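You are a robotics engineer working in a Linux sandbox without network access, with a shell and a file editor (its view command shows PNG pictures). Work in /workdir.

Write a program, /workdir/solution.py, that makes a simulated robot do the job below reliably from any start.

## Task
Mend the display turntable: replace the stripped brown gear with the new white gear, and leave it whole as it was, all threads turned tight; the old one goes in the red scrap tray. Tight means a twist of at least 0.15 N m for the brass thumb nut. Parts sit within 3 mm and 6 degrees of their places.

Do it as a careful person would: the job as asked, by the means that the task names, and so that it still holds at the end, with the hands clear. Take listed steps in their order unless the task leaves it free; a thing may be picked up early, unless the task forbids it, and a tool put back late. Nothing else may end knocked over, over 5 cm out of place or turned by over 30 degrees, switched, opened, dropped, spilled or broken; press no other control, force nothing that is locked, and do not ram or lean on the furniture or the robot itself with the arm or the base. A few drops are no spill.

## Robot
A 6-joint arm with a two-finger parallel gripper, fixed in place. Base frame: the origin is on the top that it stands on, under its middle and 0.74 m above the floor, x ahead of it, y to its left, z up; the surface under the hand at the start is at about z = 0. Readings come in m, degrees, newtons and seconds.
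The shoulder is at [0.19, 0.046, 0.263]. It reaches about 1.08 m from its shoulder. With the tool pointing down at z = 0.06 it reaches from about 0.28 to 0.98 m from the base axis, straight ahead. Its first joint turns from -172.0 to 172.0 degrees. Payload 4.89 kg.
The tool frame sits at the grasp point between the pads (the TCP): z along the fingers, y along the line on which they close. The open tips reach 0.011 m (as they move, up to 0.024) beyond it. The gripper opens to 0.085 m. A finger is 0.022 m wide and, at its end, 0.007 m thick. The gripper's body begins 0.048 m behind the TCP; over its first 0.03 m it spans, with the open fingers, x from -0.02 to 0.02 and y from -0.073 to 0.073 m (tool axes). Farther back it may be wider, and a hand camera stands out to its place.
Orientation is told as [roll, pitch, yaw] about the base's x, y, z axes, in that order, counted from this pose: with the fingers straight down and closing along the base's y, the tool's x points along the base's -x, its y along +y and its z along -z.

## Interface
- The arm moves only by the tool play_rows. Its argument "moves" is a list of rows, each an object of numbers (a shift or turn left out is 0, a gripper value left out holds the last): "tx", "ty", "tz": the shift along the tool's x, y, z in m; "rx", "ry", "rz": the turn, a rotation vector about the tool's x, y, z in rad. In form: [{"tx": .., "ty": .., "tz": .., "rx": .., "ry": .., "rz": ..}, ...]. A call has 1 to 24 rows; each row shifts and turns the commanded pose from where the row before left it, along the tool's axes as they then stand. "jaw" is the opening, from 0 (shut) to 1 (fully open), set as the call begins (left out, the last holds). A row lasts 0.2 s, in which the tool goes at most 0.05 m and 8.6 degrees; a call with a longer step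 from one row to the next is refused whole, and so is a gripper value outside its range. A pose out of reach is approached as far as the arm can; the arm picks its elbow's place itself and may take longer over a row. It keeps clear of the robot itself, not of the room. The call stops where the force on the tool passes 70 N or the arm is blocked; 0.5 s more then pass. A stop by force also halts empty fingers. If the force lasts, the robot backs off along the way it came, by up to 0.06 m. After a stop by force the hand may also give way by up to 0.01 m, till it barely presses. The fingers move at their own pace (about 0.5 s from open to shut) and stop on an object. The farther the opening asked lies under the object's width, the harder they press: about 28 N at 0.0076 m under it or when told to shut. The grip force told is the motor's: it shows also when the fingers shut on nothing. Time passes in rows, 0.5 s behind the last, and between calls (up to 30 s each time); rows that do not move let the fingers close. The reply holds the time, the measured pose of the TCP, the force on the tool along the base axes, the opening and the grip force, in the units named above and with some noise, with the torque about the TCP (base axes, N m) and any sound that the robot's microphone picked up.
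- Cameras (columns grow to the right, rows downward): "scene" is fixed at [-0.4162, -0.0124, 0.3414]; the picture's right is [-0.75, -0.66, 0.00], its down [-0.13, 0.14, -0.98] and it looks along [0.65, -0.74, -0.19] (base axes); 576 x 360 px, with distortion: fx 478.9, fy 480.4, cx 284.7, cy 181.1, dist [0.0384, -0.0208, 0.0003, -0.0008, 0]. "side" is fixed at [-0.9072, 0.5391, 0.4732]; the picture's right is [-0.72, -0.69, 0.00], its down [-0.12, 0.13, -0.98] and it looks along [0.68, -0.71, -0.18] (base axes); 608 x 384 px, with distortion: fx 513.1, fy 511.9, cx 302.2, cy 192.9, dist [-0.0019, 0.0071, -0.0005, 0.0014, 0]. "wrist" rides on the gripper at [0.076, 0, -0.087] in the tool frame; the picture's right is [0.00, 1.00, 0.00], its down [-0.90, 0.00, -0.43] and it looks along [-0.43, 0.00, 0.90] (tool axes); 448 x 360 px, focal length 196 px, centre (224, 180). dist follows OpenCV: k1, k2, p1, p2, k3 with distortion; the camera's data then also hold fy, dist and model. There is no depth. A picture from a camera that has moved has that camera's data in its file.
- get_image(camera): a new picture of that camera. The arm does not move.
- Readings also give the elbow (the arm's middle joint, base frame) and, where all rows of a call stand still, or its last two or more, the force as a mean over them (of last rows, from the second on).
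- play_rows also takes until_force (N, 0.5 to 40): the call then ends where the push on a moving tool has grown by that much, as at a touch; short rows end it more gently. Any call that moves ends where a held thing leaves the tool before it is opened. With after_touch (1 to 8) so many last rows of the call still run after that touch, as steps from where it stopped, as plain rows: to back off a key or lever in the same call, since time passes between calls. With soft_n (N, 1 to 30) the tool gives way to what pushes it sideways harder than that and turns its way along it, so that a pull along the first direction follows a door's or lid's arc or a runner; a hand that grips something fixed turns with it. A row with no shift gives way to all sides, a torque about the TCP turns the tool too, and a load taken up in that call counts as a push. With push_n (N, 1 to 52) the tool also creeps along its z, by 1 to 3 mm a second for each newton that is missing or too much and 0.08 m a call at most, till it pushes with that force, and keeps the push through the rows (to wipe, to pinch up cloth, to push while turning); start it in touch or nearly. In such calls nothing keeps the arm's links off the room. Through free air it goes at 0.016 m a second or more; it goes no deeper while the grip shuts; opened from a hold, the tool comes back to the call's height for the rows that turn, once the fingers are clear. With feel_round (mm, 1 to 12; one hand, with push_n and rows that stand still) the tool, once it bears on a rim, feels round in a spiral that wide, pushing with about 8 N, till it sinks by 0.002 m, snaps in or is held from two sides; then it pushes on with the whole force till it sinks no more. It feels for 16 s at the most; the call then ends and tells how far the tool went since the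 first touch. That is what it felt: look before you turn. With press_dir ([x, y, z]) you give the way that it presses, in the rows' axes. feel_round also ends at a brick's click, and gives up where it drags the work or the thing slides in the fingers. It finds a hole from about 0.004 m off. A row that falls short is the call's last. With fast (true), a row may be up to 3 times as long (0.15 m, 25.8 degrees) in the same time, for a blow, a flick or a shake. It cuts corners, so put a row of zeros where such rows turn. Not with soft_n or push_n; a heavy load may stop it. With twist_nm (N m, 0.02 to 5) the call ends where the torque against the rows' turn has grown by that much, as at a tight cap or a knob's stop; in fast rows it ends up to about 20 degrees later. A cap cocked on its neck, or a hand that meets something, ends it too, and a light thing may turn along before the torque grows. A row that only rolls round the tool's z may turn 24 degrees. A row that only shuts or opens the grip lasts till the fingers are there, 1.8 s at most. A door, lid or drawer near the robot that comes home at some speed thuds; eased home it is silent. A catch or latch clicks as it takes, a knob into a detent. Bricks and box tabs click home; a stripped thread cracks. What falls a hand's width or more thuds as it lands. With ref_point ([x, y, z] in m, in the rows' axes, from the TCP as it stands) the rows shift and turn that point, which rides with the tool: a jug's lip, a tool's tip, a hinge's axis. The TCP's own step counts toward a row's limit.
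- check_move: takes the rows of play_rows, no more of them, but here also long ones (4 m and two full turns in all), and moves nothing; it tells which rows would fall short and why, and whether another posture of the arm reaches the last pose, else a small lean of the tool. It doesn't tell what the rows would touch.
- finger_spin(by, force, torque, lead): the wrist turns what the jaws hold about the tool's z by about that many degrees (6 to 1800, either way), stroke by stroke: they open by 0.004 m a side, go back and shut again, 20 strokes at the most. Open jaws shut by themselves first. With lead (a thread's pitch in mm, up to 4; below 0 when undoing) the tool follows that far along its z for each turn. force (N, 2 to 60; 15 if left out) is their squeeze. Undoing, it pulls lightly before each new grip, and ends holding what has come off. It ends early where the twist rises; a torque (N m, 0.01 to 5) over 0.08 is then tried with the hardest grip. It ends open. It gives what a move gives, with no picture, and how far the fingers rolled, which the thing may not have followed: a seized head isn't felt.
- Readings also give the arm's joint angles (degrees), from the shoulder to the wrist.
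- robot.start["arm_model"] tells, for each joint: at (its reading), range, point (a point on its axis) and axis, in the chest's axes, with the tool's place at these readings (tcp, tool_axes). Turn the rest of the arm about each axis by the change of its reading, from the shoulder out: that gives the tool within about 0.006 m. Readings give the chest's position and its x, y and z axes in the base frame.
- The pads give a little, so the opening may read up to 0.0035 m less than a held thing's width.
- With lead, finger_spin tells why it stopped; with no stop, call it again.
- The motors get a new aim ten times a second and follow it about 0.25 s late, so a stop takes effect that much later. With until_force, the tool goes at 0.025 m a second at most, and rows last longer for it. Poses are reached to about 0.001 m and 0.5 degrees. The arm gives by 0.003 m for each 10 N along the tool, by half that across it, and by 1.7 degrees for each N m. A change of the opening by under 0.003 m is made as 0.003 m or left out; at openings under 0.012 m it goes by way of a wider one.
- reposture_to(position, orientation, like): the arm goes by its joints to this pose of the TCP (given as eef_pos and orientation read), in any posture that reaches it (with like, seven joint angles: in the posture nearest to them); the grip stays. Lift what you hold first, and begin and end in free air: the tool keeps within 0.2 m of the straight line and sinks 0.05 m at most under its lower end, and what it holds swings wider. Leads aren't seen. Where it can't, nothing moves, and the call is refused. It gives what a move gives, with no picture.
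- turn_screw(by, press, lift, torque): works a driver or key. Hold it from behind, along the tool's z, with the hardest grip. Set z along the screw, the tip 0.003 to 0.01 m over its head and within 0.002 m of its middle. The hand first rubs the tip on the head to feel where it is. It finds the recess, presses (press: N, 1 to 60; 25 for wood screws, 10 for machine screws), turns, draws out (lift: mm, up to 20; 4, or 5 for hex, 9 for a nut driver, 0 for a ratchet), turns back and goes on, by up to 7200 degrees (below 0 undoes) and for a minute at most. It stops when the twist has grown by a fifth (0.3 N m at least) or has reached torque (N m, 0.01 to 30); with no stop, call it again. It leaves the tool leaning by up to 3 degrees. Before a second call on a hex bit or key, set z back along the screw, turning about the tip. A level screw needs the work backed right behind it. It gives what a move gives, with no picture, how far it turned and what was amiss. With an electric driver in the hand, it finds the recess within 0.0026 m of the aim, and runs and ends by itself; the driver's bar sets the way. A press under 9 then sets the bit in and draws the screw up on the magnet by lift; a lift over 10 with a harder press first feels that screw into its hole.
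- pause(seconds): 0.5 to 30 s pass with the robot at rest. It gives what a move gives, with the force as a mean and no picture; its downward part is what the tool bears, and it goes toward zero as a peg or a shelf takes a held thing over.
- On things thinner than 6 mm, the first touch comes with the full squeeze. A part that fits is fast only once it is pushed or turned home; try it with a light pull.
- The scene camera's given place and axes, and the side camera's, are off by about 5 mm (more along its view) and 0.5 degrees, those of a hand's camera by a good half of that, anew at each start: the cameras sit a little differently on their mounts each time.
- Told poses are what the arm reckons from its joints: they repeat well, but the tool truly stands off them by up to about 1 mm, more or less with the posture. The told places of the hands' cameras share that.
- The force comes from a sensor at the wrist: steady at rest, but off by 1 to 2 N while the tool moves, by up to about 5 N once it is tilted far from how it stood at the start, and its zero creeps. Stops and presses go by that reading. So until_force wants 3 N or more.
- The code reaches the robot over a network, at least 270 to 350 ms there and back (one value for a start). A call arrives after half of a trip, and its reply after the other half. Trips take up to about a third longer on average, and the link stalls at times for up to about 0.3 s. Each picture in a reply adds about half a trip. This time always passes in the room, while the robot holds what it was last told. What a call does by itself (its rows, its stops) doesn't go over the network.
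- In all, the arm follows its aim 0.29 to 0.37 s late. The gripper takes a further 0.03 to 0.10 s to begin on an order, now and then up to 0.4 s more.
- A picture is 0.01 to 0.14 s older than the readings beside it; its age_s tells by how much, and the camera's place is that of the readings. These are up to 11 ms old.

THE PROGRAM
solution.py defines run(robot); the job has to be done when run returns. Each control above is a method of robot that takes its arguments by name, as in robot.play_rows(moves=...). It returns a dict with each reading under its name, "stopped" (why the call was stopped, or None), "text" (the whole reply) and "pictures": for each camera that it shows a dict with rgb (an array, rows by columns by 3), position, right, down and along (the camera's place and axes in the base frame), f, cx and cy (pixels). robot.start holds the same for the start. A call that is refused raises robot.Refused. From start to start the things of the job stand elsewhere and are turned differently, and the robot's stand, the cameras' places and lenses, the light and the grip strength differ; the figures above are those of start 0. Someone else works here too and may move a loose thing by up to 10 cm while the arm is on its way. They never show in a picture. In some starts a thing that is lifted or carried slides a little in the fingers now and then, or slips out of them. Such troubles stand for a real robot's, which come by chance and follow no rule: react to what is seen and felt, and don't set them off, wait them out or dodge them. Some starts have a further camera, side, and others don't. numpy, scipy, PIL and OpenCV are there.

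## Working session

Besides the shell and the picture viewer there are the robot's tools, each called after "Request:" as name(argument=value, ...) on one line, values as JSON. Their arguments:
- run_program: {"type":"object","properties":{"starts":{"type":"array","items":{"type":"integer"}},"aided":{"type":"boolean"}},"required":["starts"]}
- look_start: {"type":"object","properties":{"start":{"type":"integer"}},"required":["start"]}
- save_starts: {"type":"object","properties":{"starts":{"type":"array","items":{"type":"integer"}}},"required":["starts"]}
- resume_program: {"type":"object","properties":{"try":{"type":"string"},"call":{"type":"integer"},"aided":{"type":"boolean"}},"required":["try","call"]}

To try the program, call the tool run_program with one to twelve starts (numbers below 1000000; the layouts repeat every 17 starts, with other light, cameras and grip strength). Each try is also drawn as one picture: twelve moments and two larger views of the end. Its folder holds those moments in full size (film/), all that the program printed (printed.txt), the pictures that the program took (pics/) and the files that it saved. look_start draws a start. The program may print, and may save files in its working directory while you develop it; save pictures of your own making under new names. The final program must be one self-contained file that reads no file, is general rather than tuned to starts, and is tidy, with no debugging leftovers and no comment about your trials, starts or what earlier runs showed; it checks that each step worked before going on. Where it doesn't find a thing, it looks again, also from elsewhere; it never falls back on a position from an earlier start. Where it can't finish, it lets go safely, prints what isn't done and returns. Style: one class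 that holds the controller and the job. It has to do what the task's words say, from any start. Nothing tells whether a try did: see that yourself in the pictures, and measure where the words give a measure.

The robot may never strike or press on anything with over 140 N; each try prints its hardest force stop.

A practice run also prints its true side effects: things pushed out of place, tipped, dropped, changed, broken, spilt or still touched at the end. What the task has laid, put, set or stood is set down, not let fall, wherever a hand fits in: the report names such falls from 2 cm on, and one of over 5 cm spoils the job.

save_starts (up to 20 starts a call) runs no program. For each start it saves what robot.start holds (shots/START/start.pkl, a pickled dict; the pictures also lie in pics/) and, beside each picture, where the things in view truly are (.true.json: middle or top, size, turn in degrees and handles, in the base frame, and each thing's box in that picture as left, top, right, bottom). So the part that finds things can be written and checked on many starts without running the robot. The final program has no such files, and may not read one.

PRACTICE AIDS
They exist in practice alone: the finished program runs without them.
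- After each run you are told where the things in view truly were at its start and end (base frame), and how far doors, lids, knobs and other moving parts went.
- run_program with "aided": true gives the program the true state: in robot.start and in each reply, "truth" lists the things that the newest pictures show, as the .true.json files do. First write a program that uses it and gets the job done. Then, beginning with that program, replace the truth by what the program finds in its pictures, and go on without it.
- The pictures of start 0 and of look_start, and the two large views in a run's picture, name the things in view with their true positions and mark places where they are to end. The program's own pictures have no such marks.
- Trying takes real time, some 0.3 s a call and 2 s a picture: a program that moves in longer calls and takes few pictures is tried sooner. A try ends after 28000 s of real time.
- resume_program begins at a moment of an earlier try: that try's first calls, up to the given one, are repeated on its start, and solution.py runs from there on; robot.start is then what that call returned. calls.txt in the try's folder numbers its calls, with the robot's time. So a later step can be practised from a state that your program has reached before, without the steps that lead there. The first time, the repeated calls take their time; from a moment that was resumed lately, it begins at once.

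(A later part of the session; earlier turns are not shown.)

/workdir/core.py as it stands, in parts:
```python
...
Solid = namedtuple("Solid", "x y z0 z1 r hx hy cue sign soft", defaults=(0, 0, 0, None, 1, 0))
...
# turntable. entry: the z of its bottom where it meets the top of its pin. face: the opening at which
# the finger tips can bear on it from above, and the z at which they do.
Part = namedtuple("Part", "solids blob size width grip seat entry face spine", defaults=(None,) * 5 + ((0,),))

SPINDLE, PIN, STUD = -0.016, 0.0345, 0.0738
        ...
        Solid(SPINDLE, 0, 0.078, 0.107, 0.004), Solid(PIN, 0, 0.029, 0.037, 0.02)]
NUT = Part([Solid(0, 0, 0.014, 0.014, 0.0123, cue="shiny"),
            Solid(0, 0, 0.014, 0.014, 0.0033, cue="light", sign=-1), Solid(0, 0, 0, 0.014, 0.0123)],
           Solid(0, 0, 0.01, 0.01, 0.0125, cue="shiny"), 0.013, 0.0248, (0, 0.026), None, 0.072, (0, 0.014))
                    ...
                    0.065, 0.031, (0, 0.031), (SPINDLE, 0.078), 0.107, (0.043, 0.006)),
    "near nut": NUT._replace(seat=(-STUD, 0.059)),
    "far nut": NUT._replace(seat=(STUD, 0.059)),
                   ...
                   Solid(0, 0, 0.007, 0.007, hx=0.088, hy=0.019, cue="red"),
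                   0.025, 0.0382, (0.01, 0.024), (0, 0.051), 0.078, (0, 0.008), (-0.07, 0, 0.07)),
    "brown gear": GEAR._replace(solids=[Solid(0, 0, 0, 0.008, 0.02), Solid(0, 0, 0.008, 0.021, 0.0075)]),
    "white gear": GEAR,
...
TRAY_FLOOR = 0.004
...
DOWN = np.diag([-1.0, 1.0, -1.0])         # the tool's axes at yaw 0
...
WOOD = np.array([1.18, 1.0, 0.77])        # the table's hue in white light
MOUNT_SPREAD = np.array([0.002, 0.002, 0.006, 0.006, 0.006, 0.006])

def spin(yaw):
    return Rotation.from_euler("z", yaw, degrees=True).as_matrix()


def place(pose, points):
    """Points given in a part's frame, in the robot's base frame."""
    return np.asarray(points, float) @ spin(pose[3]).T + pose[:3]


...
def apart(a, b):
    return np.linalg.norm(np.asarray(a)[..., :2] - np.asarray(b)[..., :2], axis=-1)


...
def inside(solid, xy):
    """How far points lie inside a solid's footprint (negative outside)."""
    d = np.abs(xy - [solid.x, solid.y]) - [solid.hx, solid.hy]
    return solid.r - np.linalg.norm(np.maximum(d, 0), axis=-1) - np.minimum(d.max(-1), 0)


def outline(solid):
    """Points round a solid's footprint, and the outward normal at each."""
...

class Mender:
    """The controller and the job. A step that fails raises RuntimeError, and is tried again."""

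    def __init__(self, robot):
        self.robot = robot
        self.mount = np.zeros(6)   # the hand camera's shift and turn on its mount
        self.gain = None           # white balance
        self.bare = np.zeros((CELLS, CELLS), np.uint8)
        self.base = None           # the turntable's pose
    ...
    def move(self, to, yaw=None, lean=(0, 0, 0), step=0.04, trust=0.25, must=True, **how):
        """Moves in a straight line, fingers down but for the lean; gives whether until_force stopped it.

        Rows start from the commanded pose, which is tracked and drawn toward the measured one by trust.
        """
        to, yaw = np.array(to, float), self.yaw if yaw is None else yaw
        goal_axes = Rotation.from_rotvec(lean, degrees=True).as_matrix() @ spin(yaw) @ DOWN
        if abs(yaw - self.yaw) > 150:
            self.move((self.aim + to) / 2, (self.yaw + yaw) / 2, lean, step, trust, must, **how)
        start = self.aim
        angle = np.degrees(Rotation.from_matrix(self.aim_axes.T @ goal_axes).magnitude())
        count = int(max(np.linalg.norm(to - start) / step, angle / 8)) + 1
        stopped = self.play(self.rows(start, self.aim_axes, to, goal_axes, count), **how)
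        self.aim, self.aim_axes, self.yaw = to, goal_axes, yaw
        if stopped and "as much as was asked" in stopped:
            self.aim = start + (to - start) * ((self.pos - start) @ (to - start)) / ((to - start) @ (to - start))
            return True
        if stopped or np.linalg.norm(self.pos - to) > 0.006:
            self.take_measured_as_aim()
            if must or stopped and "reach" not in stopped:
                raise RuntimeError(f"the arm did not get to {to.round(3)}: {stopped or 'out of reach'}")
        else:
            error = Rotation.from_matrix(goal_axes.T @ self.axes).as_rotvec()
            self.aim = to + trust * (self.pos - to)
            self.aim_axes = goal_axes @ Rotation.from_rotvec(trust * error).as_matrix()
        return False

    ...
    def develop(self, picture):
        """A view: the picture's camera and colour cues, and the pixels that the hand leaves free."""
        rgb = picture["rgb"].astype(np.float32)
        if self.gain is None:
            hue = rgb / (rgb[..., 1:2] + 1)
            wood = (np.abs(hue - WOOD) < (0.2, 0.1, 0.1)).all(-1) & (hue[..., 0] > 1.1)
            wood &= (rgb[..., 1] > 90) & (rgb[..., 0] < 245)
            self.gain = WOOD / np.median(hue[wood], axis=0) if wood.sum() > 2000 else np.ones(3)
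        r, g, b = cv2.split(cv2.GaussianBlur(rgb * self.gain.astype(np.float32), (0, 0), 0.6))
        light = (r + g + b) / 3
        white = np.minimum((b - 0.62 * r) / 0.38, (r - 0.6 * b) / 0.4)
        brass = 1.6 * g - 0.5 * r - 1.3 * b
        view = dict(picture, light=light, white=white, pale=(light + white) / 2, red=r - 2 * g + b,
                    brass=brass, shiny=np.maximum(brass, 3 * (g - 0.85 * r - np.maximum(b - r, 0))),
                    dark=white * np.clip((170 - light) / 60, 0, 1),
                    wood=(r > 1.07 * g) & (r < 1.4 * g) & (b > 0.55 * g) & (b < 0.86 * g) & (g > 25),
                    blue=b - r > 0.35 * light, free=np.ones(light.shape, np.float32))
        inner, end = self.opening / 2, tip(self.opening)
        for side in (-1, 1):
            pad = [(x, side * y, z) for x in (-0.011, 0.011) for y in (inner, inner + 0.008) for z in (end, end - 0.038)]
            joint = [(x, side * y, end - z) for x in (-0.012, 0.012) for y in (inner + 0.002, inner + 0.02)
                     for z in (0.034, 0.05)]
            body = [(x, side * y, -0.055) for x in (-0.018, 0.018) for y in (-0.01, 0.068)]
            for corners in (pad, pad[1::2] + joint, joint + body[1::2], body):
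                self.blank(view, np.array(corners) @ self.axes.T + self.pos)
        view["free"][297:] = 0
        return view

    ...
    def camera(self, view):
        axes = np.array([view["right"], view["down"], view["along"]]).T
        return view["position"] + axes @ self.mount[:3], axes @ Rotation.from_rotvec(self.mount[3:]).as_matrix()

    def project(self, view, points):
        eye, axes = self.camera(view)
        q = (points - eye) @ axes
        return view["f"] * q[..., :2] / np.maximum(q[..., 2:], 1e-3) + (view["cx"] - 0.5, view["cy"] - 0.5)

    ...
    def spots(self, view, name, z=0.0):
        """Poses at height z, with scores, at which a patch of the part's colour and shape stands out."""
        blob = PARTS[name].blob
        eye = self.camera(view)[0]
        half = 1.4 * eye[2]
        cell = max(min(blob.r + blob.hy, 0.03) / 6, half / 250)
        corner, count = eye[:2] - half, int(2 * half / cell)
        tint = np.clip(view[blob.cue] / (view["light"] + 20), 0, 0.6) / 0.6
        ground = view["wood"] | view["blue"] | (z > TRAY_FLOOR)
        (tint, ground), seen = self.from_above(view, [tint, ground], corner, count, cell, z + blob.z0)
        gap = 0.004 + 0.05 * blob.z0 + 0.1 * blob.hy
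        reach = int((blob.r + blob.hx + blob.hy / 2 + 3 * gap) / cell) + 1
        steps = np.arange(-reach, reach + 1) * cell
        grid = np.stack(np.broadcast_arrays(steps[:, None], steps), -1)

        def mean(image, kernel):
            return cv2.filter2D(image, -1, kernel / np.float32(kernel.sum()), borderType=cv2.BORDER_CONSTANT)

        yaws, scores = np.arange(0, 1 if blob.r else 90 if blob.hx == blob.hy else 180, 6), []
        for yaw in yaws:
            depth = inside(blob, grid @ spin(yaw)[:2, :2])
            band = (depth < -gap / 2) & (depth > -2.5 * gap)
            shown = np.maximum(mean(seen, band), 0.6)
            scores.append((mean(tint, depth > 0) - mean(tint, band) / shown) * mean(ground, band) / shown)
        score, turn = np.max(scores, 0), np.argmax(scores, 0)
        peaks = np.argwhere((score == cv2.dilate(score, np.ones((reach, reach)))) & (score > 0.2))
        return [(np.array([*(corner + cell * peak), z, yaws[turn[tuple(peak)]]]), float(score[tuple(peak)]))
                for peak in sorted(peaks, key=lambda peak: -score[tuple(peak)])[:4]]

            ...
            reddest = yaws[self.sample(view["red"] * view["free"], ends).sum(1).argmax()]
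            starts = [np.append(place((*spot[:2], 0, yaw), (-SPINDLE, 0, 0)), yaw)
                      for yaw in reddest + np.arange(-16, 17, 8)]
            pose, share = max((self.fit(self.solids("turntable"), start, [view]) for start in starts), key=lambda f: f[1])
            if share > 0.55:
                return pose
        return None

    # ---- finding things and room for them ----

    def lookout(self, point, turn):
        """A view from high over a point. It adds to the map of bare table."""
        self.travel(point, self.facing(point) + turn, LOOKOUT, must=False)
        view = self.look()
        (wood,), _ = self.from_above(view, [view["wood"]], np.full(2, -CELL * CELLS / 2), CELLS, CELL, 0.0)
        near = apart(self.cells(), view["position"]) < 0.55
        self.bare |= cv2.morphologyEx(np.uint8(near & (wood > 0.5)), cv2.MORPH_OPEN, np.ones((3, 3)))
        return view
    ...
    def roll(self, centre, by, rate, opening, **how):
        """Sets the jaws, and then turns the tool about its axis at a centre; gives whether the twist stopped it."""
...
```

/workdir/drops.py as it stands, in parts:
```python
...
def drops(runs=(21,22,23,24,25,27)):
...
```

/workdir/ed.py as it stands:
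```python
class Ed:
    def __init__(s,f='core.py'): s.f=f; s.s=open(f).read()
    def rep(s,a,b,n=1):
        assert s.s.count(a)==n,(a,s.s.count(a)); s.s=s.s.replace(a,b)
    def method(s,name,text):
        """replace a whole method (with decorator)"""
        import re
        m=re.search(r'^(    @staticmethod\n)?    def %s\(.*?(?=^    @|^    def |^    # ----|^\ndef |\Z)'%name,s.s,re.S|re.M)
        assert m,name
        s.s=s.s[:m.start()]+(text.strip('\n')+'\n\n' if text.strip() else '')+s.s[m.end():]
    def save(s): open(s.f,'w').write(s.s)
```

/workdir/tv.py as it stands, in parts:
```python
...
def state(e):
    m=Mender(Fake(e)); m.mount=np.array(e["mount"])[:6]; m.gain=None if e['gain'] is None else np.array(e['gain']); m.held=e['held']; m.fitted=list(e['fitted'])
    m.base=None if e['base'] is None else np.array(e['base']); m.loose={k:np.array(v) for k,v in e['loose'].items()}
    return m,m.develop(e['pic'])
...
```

```bash
cd /workdir; python3 - <<'E'
from ed import Ed
e=Ed()
a=e.s.index('NUT = Part(['); b=e.s.index('    "near nut": NUT._replace')
e.s=e.s[:a]+'''NUT = Part([Solid(0, 0, 0, 0.005, 0.007), Solid(0, 0, 0.005, 0.014, 0.0121), Solid(0, 0, 0, 0, 0.003, sign=-1),
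            Solid(0, 0, 0.014, 0.014, 0.0123, cue="shiny"), Solid(0, 0, 0.014, 0.014, 0.0031, cue="light", sign=-1)],
           Solid(0, 0, 0.01, 0.01, 0.0125, cue="shiny"), 0.013, 0.0248, (0, 0.026), None, 0.072, (0, 0.014), (45, 90, 180))
GEAR = Part([Solid(0, 0, 0, 0.008, 0.018, soft=0.004), Solid(0, 0, 0.008, 0.021, 0.0073), Solid(0, 0, 0, 0, 0.003, sign=-1),
             Solid(0, 0, 0.008, 0.008, 0.0175, cue="pale", soft=0.004),
             Solid(0, 0, 0.021, 0.021, 0.003, cue="light", sign=-1)],
            Solid(0, 0, 0.01, 0.01, 0.0175, cue="white"),
            0.02, 0.0155, (0, 0.0335), (PIN, 0.029), 0.06, (0.022, 0.008), (90, 132, 180))
PARTS = {
    "cap": Part([Solid(0, 0, 0, 0.0147, 0.0101), Solid(0, 0, 0.0173, 0.0173, 0.0083), Solid(0, 0, 0, 0, 0.0042, sign=-1),
                 Solid(0, 0, 0.016, 0.016, 0.0093, cue="pale", soft=0.002)],
                Solid(0, 0, 0.014, 0.014, 0.009, cue="white"),
                0.01, 0.0193, (0, 0.0255), (SPINDLE, 0.097), 0.107, (0, 0.017), (87, 180)),
    "platter": Part([Solid(0, 0, 0, 0.005, 0.0645), Solid(0, 0, 0.006, 0.018, 0.0157),
                     Solid(0, 0, 0.006, 0.006, 0.0617, cue="light", sign=-1),
                     Solid(0, 0, 0.018, 0.018, 0.0157, cue="light")],
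                    Solid(0, 0, 0.006, 0.006, 0.0617, cue="dark"),
                    0.065, 0.031, (0, 0.031), (SPINDLE, 0.078), 0.107, (0.043, 0.006), (12, 28)),
'''+e.s[b:]
e.rep('0.078, (0, 0.008), (-0.07, 0, 0.07)),','0.078, (0, 0.008), (12,), (-0.07, 0, 0.07)),')
e.rep('''    "brown gear": GEAR._replace(solids=[Solid(0, 0, 0, 0.008, 0.02), Solid(0, 0, 0.008, 0.021, 0.0075)]),''',
'''    "brown gear": GEAR._replace(blob=GEAR.blob._replace(cue="brown")),''')
e.rep('''the z at which they do.
Part = namedtuple("Part", "solids blob size width grip seat entry face spine", defaults=(None,) * 5 + ((0,),))''',
'''the z at which they do. tilts: the ways in which it
# may come to lie after a fall, besides upright.
Part = namedtuple("Part", "solids blob size width grip seat entry face tilts spine", defaults=(None,) * 6 + ((0,),))''')
e.rep('''MOUNT_SPREAD =''','''BLURS, HEADINGS = (0.7, 1.2, 2.0, 3.2), 12   # of the contour maps: in pixels, and round a half turn
MOUNT_SPREAD =''')
e.rep('''def place(pose, points):''','''def toward(heading, angle):
    """The lean, a rotation vector, that tips what is upright toward a heading."""
    return angle * spin(heading)[:, 1]


def attitude(yaw, lean=(0, 0, 0)):
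    return Rotation.from_rotvec(lean, degrees=True).as_matrix() @ spin(yaw)


def place(pose, points):''')
e.rep('''class Mender:''','''def shape(name):
    """The solids that make up a part's body and its holes."""
    return [s for s in PARTS[name].solids if not s.cue or s.sign < 0 or s.z1 > s.z0]


def lowest(name, axes):
    """The height of a turned part's lowest point over its bottom centre."""
    return min((np.c_[xy, np.full(len(xy), z)] @ axes[2]).min()
               for s in shape(name) for xy in outline(s)[:1] for z in (s.z0, s.z1))


def wire_frame(name, eye):
    """A part's edges that show from a point in its frame; per row a point, its tangent, length and softness."""
    rows = []
    for s in shape(name):
        xy, normals = outline(s)
        length = (2 * np.pi * s.r + 4 * (s.hx + s.hy)) / len(xy)
        rows += [(*p, z, -n[1], n[0], 0, length, s.soft) for p, n in zip(xy, normals) for z in {s.z0, s.z1}]
        away = eye[:2] - (s.x, s.y)
        if 0 < s.r < np.linalg.norm(away):
            for turn in np.arctan2(away[1], away[0]) + np.array([-1, 1]) * np.arccos(s.r / np.linalg.norm(away)):
                rows += [(s.x + s.r * np.cos(turn), s.y + s.r * np.sin(turn), z, 0, 0, 1, 0.002, s.soft)
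                         for z in np.arange(s.z0 + 0.001, s.z1, 0.002)]
    rows = np.array(rows)
    rays = rows[:, :3] + (eye - rows[:, :3]) / np.linalg.norm(eye) * np.geomspace(0.001, 0.024, 8)[:, None, None]
    hidden = [(inside(s, rays[..., :2]) > 1e-4) & (s.z0 < rays[..., 2]) & (rays[..., 2] < s.z1) for s in shape(name)]
    return rows[~np.any(hidden, (0, 1))]


def contours(view):
    """How much each pixel speaks for an edge through it, of whatever colours, by blur and heading."""
    maps = []
    for blur in BLURS:
        image = cv2.GaussianBlur(np.log(view["rgb"].astype(np.float32) + 12), (0, 0), blur)
        gx, gy = (cv2.Sobel(image, -1, *order, scale=blur / 8) for order in ((1, 0), (0, 1)))
        normals = [spin(180 * i / HEADINGS)[:2, 0].astype(np.float32) for i in range(HEADINGS)]
        slopes = np.array([np.linalg.norm(gx * x + gy * y, axis=-1) for x, y in normals])
        beside = np.array([sum(cv2.warpAffine(slope, np.c_[np.eye(2), side * blur * normal], slope.shape[::-1])
                               for side in (-2, 2)) for slope, normal in zip(slopes, normals)])
        across = np.maximum(slopes - np.roll(slopes, HEADINGS // 2, 0), 0)
        maps.append((np.clip(2 - beside / (slopes + 1e-4), 0, 1) * across / (across + 0.04) - 0.25) * view["free"])
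    return np.array(maps)


def box(half, low, high, step):
    """A grid of shifts: half to either side, and from low to high."""
    across = np.arange(-half, half + step / 2, step)
    return np.stack(np.meshgrid(across, across, np.arange(low, high + step / 2, step)), -1).reshape(-1, 3)


class Mender:''')
e.rep("goal_axes = Rotation.from_rotvec(lean, degrees=True).as_matrix() @ spin(yaw) @ DOWN","goal_axes = attitude(yaw, lean) @ DOWN")
e.rep('''                    dark=white''','''                    brown=np.minimum(3 * np.minimum(r - b - 0.5 * g, 1.9 * g - r), 5 * (r - 1.22 * g)),
                    dark=white''')
e.rep('''ground = view["wood"] | view["blue"] | (z > TRAY_FLOOR)''','''ground = view["wood"] | view["blue"] | (view["red"] > 0.6 * view["light"]) | (z > TRAY_FLOOR)''')
e.rep('''    # ---- finding things and room for them ----
''','''    def match(self, name, views, feet, axes, blur):
        """Of the places in feet for a turned part, the one at which its edges match the views best.

        Gives the evidence in all and per length of edge, the place and the axes.
        """
        evidence, length, middle = 0, 0, feet.mean(0)
        for view in views:
            edges = wire_frame(name, (self.camera(view)[0] - middle) @ axes)
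            points = edges[:, :3] @ axes.T
            along = (self.project(view, middle + points + 0.001 * edges[:, 3:6] @ axes.T)
                     - self.project(view, middle + points))
            scale = np.linalg.norm(along, axis=1)
            lengths = 1000 * edges[:, 6] * scale / scale.max()
            blurs = np.maximum(blur, np.searchsorted(BLURS[:-1], 430 * edges[:, 7] * scale.max()))
            headings = np.round(np.arctan2(along[:, 0], -along[:, 1]) * HEADINGS / np.pi).astype(int) % HEADINGS
            pixels = np.clip(self.project(view, feet[:, None] + points) + 0.5, 0, np.array(view["free"].shape[::-1]) - 1)
            evidence += view["contours"][blurs, headings, pixels[..., 1].astype(int), pixels[..., 0].astype(int)] @ lengths
            length += lengths.sum()
        return evidence.max(), evidence.max() / length, feet[evidence.argmax()], axes

    def make_out(self, name, views, guess, half, height, tilts):
        """How a part lies that is within half of a guess, resting at most height over it.

        Gives the evidence per length of edge, the part's bottom centre and its axes.
        """
        part, found = PARTS[name], []
        views = [dict(view, contours=contours(view)) for view in views]
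        yaws = guess[3] + np.array([0] if part.blob.r else [0, -4, 4, 180, 176, 184])
        for tilt in (0, *tilts):
            matches = []
            for heading in range(0, 360, 20 if part.size < 0.025 else 45) if 0 < tilt < 180 else [0]:
                for axes in (attitude(yaw, toward(heading, tilt)) for yaw in yaws):
                    foot = guess[:3] - (*(part.blob.z0 * axes[:2, 2]), lowest(name, axes))
                    matches.append(self.match(name, views, foot + box(half, -0.002, height, 0.002), axes, 1))
            for _, _, foot, axes in sorted(matches, key=lambda m: -m[0])[:3]:
                turns = box(0, 0, 0, 1) if tilt in (0, 180) and part.blob.r else box(7, 0, 0, 7)
                middle = foot + part.blob.z0 * axes[:, 2]
                for turned in (attitude(0, turn) @ axes for turn in turns):
                    feet = middle - part.blob.z0 * turned[:, 2] + box(0.0015, -0.002, 0.002, 0.0005)
                    found.append(self.match(name, views, feet, turned, 0))
        return max(found, key=lambda m: m[0])[1:]

    # ---- finding things and room for them ----
''')
e.save()
E
cat > att3.py <<'E'
from drops import *
import time,sys
from multiprocessing import Pool
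D=drops()
def one(k):
    d=D[k]; name=d['name']; ms=[state(d['es'][i]) for i in (0,3,4)]; m=ms[0][0]; views=[v for _,v in ms]
    g=np.array([*(d['c'][:2]+np.random.default_rng(k).uniform(-.004,.004,2)),0,d['t']['yaw']]); t0=time.time()
    P=PARTS[name]; half,h,tilts=0.008,0.006,P.tilts
    if d['c'][2]>0.03:
        seat=place(m.base,(P.seat[0],0,P.seat[1]))
        if apart(seat,d['c'])<0.003 and d['t']['tilt']==0: g[:3]=seat; g[3]=m.base[3]; half,h,tilts=0.002,P.entry-P.seat[1]+0.002,()
        else: g[2]=d['c'][2]-0.02; half,h=0.012,0.03
    q,foot,R=m.make_out(name,views,g,half,h,tilts); tilt=np.degrees(np.arccos(R[2,2].clip(-1,1))); tt=d['t']['tilt']
    c=foot+R[:,2]*d['t']['size'][2]/2
    return '%s%2d %-10s %s true %3d got %3d m %.2f err %s %.0fs'%('  ' if abs(tilt-tt)<20 else '!!',k,name,'seat' if not tilts else '    ',tt,tilt,q,((c-d['c'])*1000).round().astype(int),time.time()-t0)
with Pool() as p:
    L=p.map(one,[k for k in range(len(D)) if D[k]['name'].split()[-1] in sys.argv[1:]])
    L.sort(key=lambda l:l[5:20])
    for i in range(0,len(L),2): print('|'.join(x.ljust(66) for x in L[i:i+2]))
E
time python3 att3.py cap nut gear platter bridge
```

```text
  32 bridge          true   0 got   0 m 0.22 err [ 0 -1  1] 5s    |!!33 bridge          true 170 got   5 m 0.20 err [ 0 -2 12] 20s   
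  50 bridge          true   0 got   0 m 0.26 err [-1 -1  1] 5s    |!!51 bridge          true 135 got  12 m 0.12 err [ 5  3 10] 6s    
  31 bridge     seat true   0 got   0 m 0.35 err [ 0 -1  0] 2s    |  49 bridge     seat true   0 got   0 m 0.32 err [ 0 -1  1] 2s    
  35 brown gear      true 132 got 132 m 0.31 err [-1 -1  1] 2s    |  36 brown gear      true 123 got 139 m 0.19 err [ 1  2 -5] 2s    
!!37 brown gear      true 147 got 179 m 0.21 err [-4 -3  0] 4s    |  53 brown gear      true   0 got   0 m 0.26 err [1 0 0] 2s       
  54 brown gear      true   0 got   0 m 0.27 err [-2 -1 -1] 2s    |  55 brown gear      true   0 got   0 m 0.30 err [ 1 -2 -2] 2s    
  34 brown gear seat true   0 got   0 m 0.24 err [ 0 -1  1] 1s    |  52 brown gear seat true   0 got   0 m 0.25 err [-2 -1 -2] 1s    
   1 cap             true 180 got 179 m 0.39 err [1 1 1] 2s       |   2 cap             true 180 got 180 m 0.44 err [1 1 0] 2s       
   3 cap             true  87 got  80 m 0.19 err [-1  1  1] 2s    |   4 cap             true  87 got  84 m 0.12 err [0 1 1] 1s       
  13 cap             true 180 got 180 m 0.45 err [ 1 -2  1] 2s    |  40 cap             true   0 got   0 m 0.32 err [-1 -1  1] 1s    
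  41 cap             true   0 got   0 m 0.22 err [ 0 -1  0] 2s    |  42 cap             true 180 got 180 m 0.49 err [ 0 -1  1] 1s    
  57 cap             true 180 got 179 m 0.49 err [-1 -1  0] 1s    |  58 cap             true 180 got 179 m 0.48 err [-1  0  0] 1s    
  59 cap             true  87 got  89 m 0.14 err [-2  0  1] 1s    |  60 cap             true   0 got   0 m 0.23 err [-1  0  0] 2s    
  66 cap             true  86 got  86 m 0.22 err [-1  0  0] 2s    |  67 cap             true  87 got  86 m 0.23 err [0 0 1] 1s       
  68 cap             true 180 got 180 m 0.46 err [-1  0  0] 1s    |   0 cap        seat true   0 got   0 m 0.28 err [1 1 0] 1s       
  12 cap        seat true   0 got   0 m 0.17 err [ 1 -2  0] 1s    |  38 cap        seat true   0 got   0 m 0.30 err [-1 -1  1] 1s    
  39 cap        seat true   0 got   0 m 0.32 err [-1 -1  1] 1s    |  56 cap        seat true   0 got   0 m 0.27 err [-1 -1  1] 1s    
  65 cap        seat true   0 got   0 m 0.25 err [-1  0  1] 1s    |  11 near nut        true 180 got 179 m 0.27 err [1 1 3] 2s       
  16 near nut        true   0 got   0 m 0.31 err [ 1 -2  1] 2s    |  17 near nut        true   0 got   0 m 0.31 err [ 1 -1  1] 2s    
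  18 near nut        true 180 got 180 m 0.28 err [ 1 -1  1] 2s    |  19 near nut        true   2 got   0 m 0.24 err [ 0 -2  1] 2s    
  20 near nut        true 180 got 179 m 0.25 err [ 1 -2  1] 4s    |  27 near nut        true   0 got   0 m 0.30 err [-1 -1  0] 4s    
  28 near nut        true 180 got 180 m 0.28 err [ 0 -1  0] 2s    |  29 near nut        true 180 got 180 m 0.28 err [ 0 -1  1] 2s    
  30 near nut        true 180 got 180 m 0.29 err [ 0 -1  1] 2s    |  47 near nut        true   0 got   0 m 0.45 err [0 0 0] 2s       
  48 near nut        true 180 got 180 m 0.28 err [0 0 1] 2s       |  75 near nut        true 180 got 180 m 0.31 err [-1  0  1] 2s    
  76 near nut        true   0 got   0 m 0.35 err [-1 -1  1] 2s    |  10 platter         true   0 got   0 m 0.18 err [ 1  1 -1] 5s    
  15 platter         true   0 got   0 m 0.19 err [ 1 -1 -1] 5s    |  26 platter         true   0 got   0 m 0.19 err [-1 -1 -1] 6s    
  46 platter         true   0 got   0 m 0.21 err [-1 -1  0] 5s    |  74 platter         true   0 got   0 m 0.19 err [-1  0 -1] 5s    
   9 platter    seat true   0 got   0 m 0.17 err [ 1  1 -1] 1s    |  14 platter    seat true   0 got   0 m 0.18 err [ 1 -1 -1] 1s    
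  25 platter    seat true   0 got   0 m 0.16 err [ 0 -2 -1] 1s    |  45 platter    seat true   0 got   0 m 0.19 err [-1 -1 -1] 1s    
  73 platter    seat true   0 got   0 m 0.17 err [-1  0 -1] 1s    |   5 white gear      true   0 got   0 m 0.32 err [1 0 1] 2s       
   6 white gear      true   0 got   0 m 0.30 err [1 1 0] 2s       |   7 white gear      true   0 got   0 m 0.31 err [1 0 0] 2s       
   8 white gear      true   0 got   0 m 0.25 err [1 1 1] 2s       |  21 white gear      true   0 got   0 m 0.31 err [-1 -1  1] 2s    
  22 white gear      true 132 got 128 m 0.33 err [ 0 -1  1] 2s    |  23 white gear      true 130 got 130 m 0.27 err [ 0 -2  2] 2s    
  24 white gear      true   0 got   0 m 0.39 err [ 0 -1  0] 2s    |  43 white gear      true   0 got   0 m 0.34 err [-1 -1  1] 2s    
  44 white gear      true   0 got   0 m 0.37 err [-1  0 -2] 2s    |!!61 white gear      true   0 got 141 m 0.23 err [4 3 0] 3s       
  62 white gear      true   0 got   0 m 0.19 err [-1 -1  0] 3s    |  63 white gear      true 132 got 122 m 0.24 err [ 0 -1  3] 3s    
  64 white gear      true 180 got 180 m 0.53 err [-1  0  1] 2s    |  69 white gear      true   0 got   0 m 0.37 err [-1 -1  1] 2s    
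  70 white gear      true   0 got   0 m 0.21 err [ 0  0 -1] 2s    |  71 white gear      true 132 got 130 m 0.34 err [-1  1  3] 2s    
  72 white gear      true   0 got   0 m 0.41 err [-1 -1  0] 2s    
real	1m49.517s
user	3m13.233s
sys	0m4.233s
```

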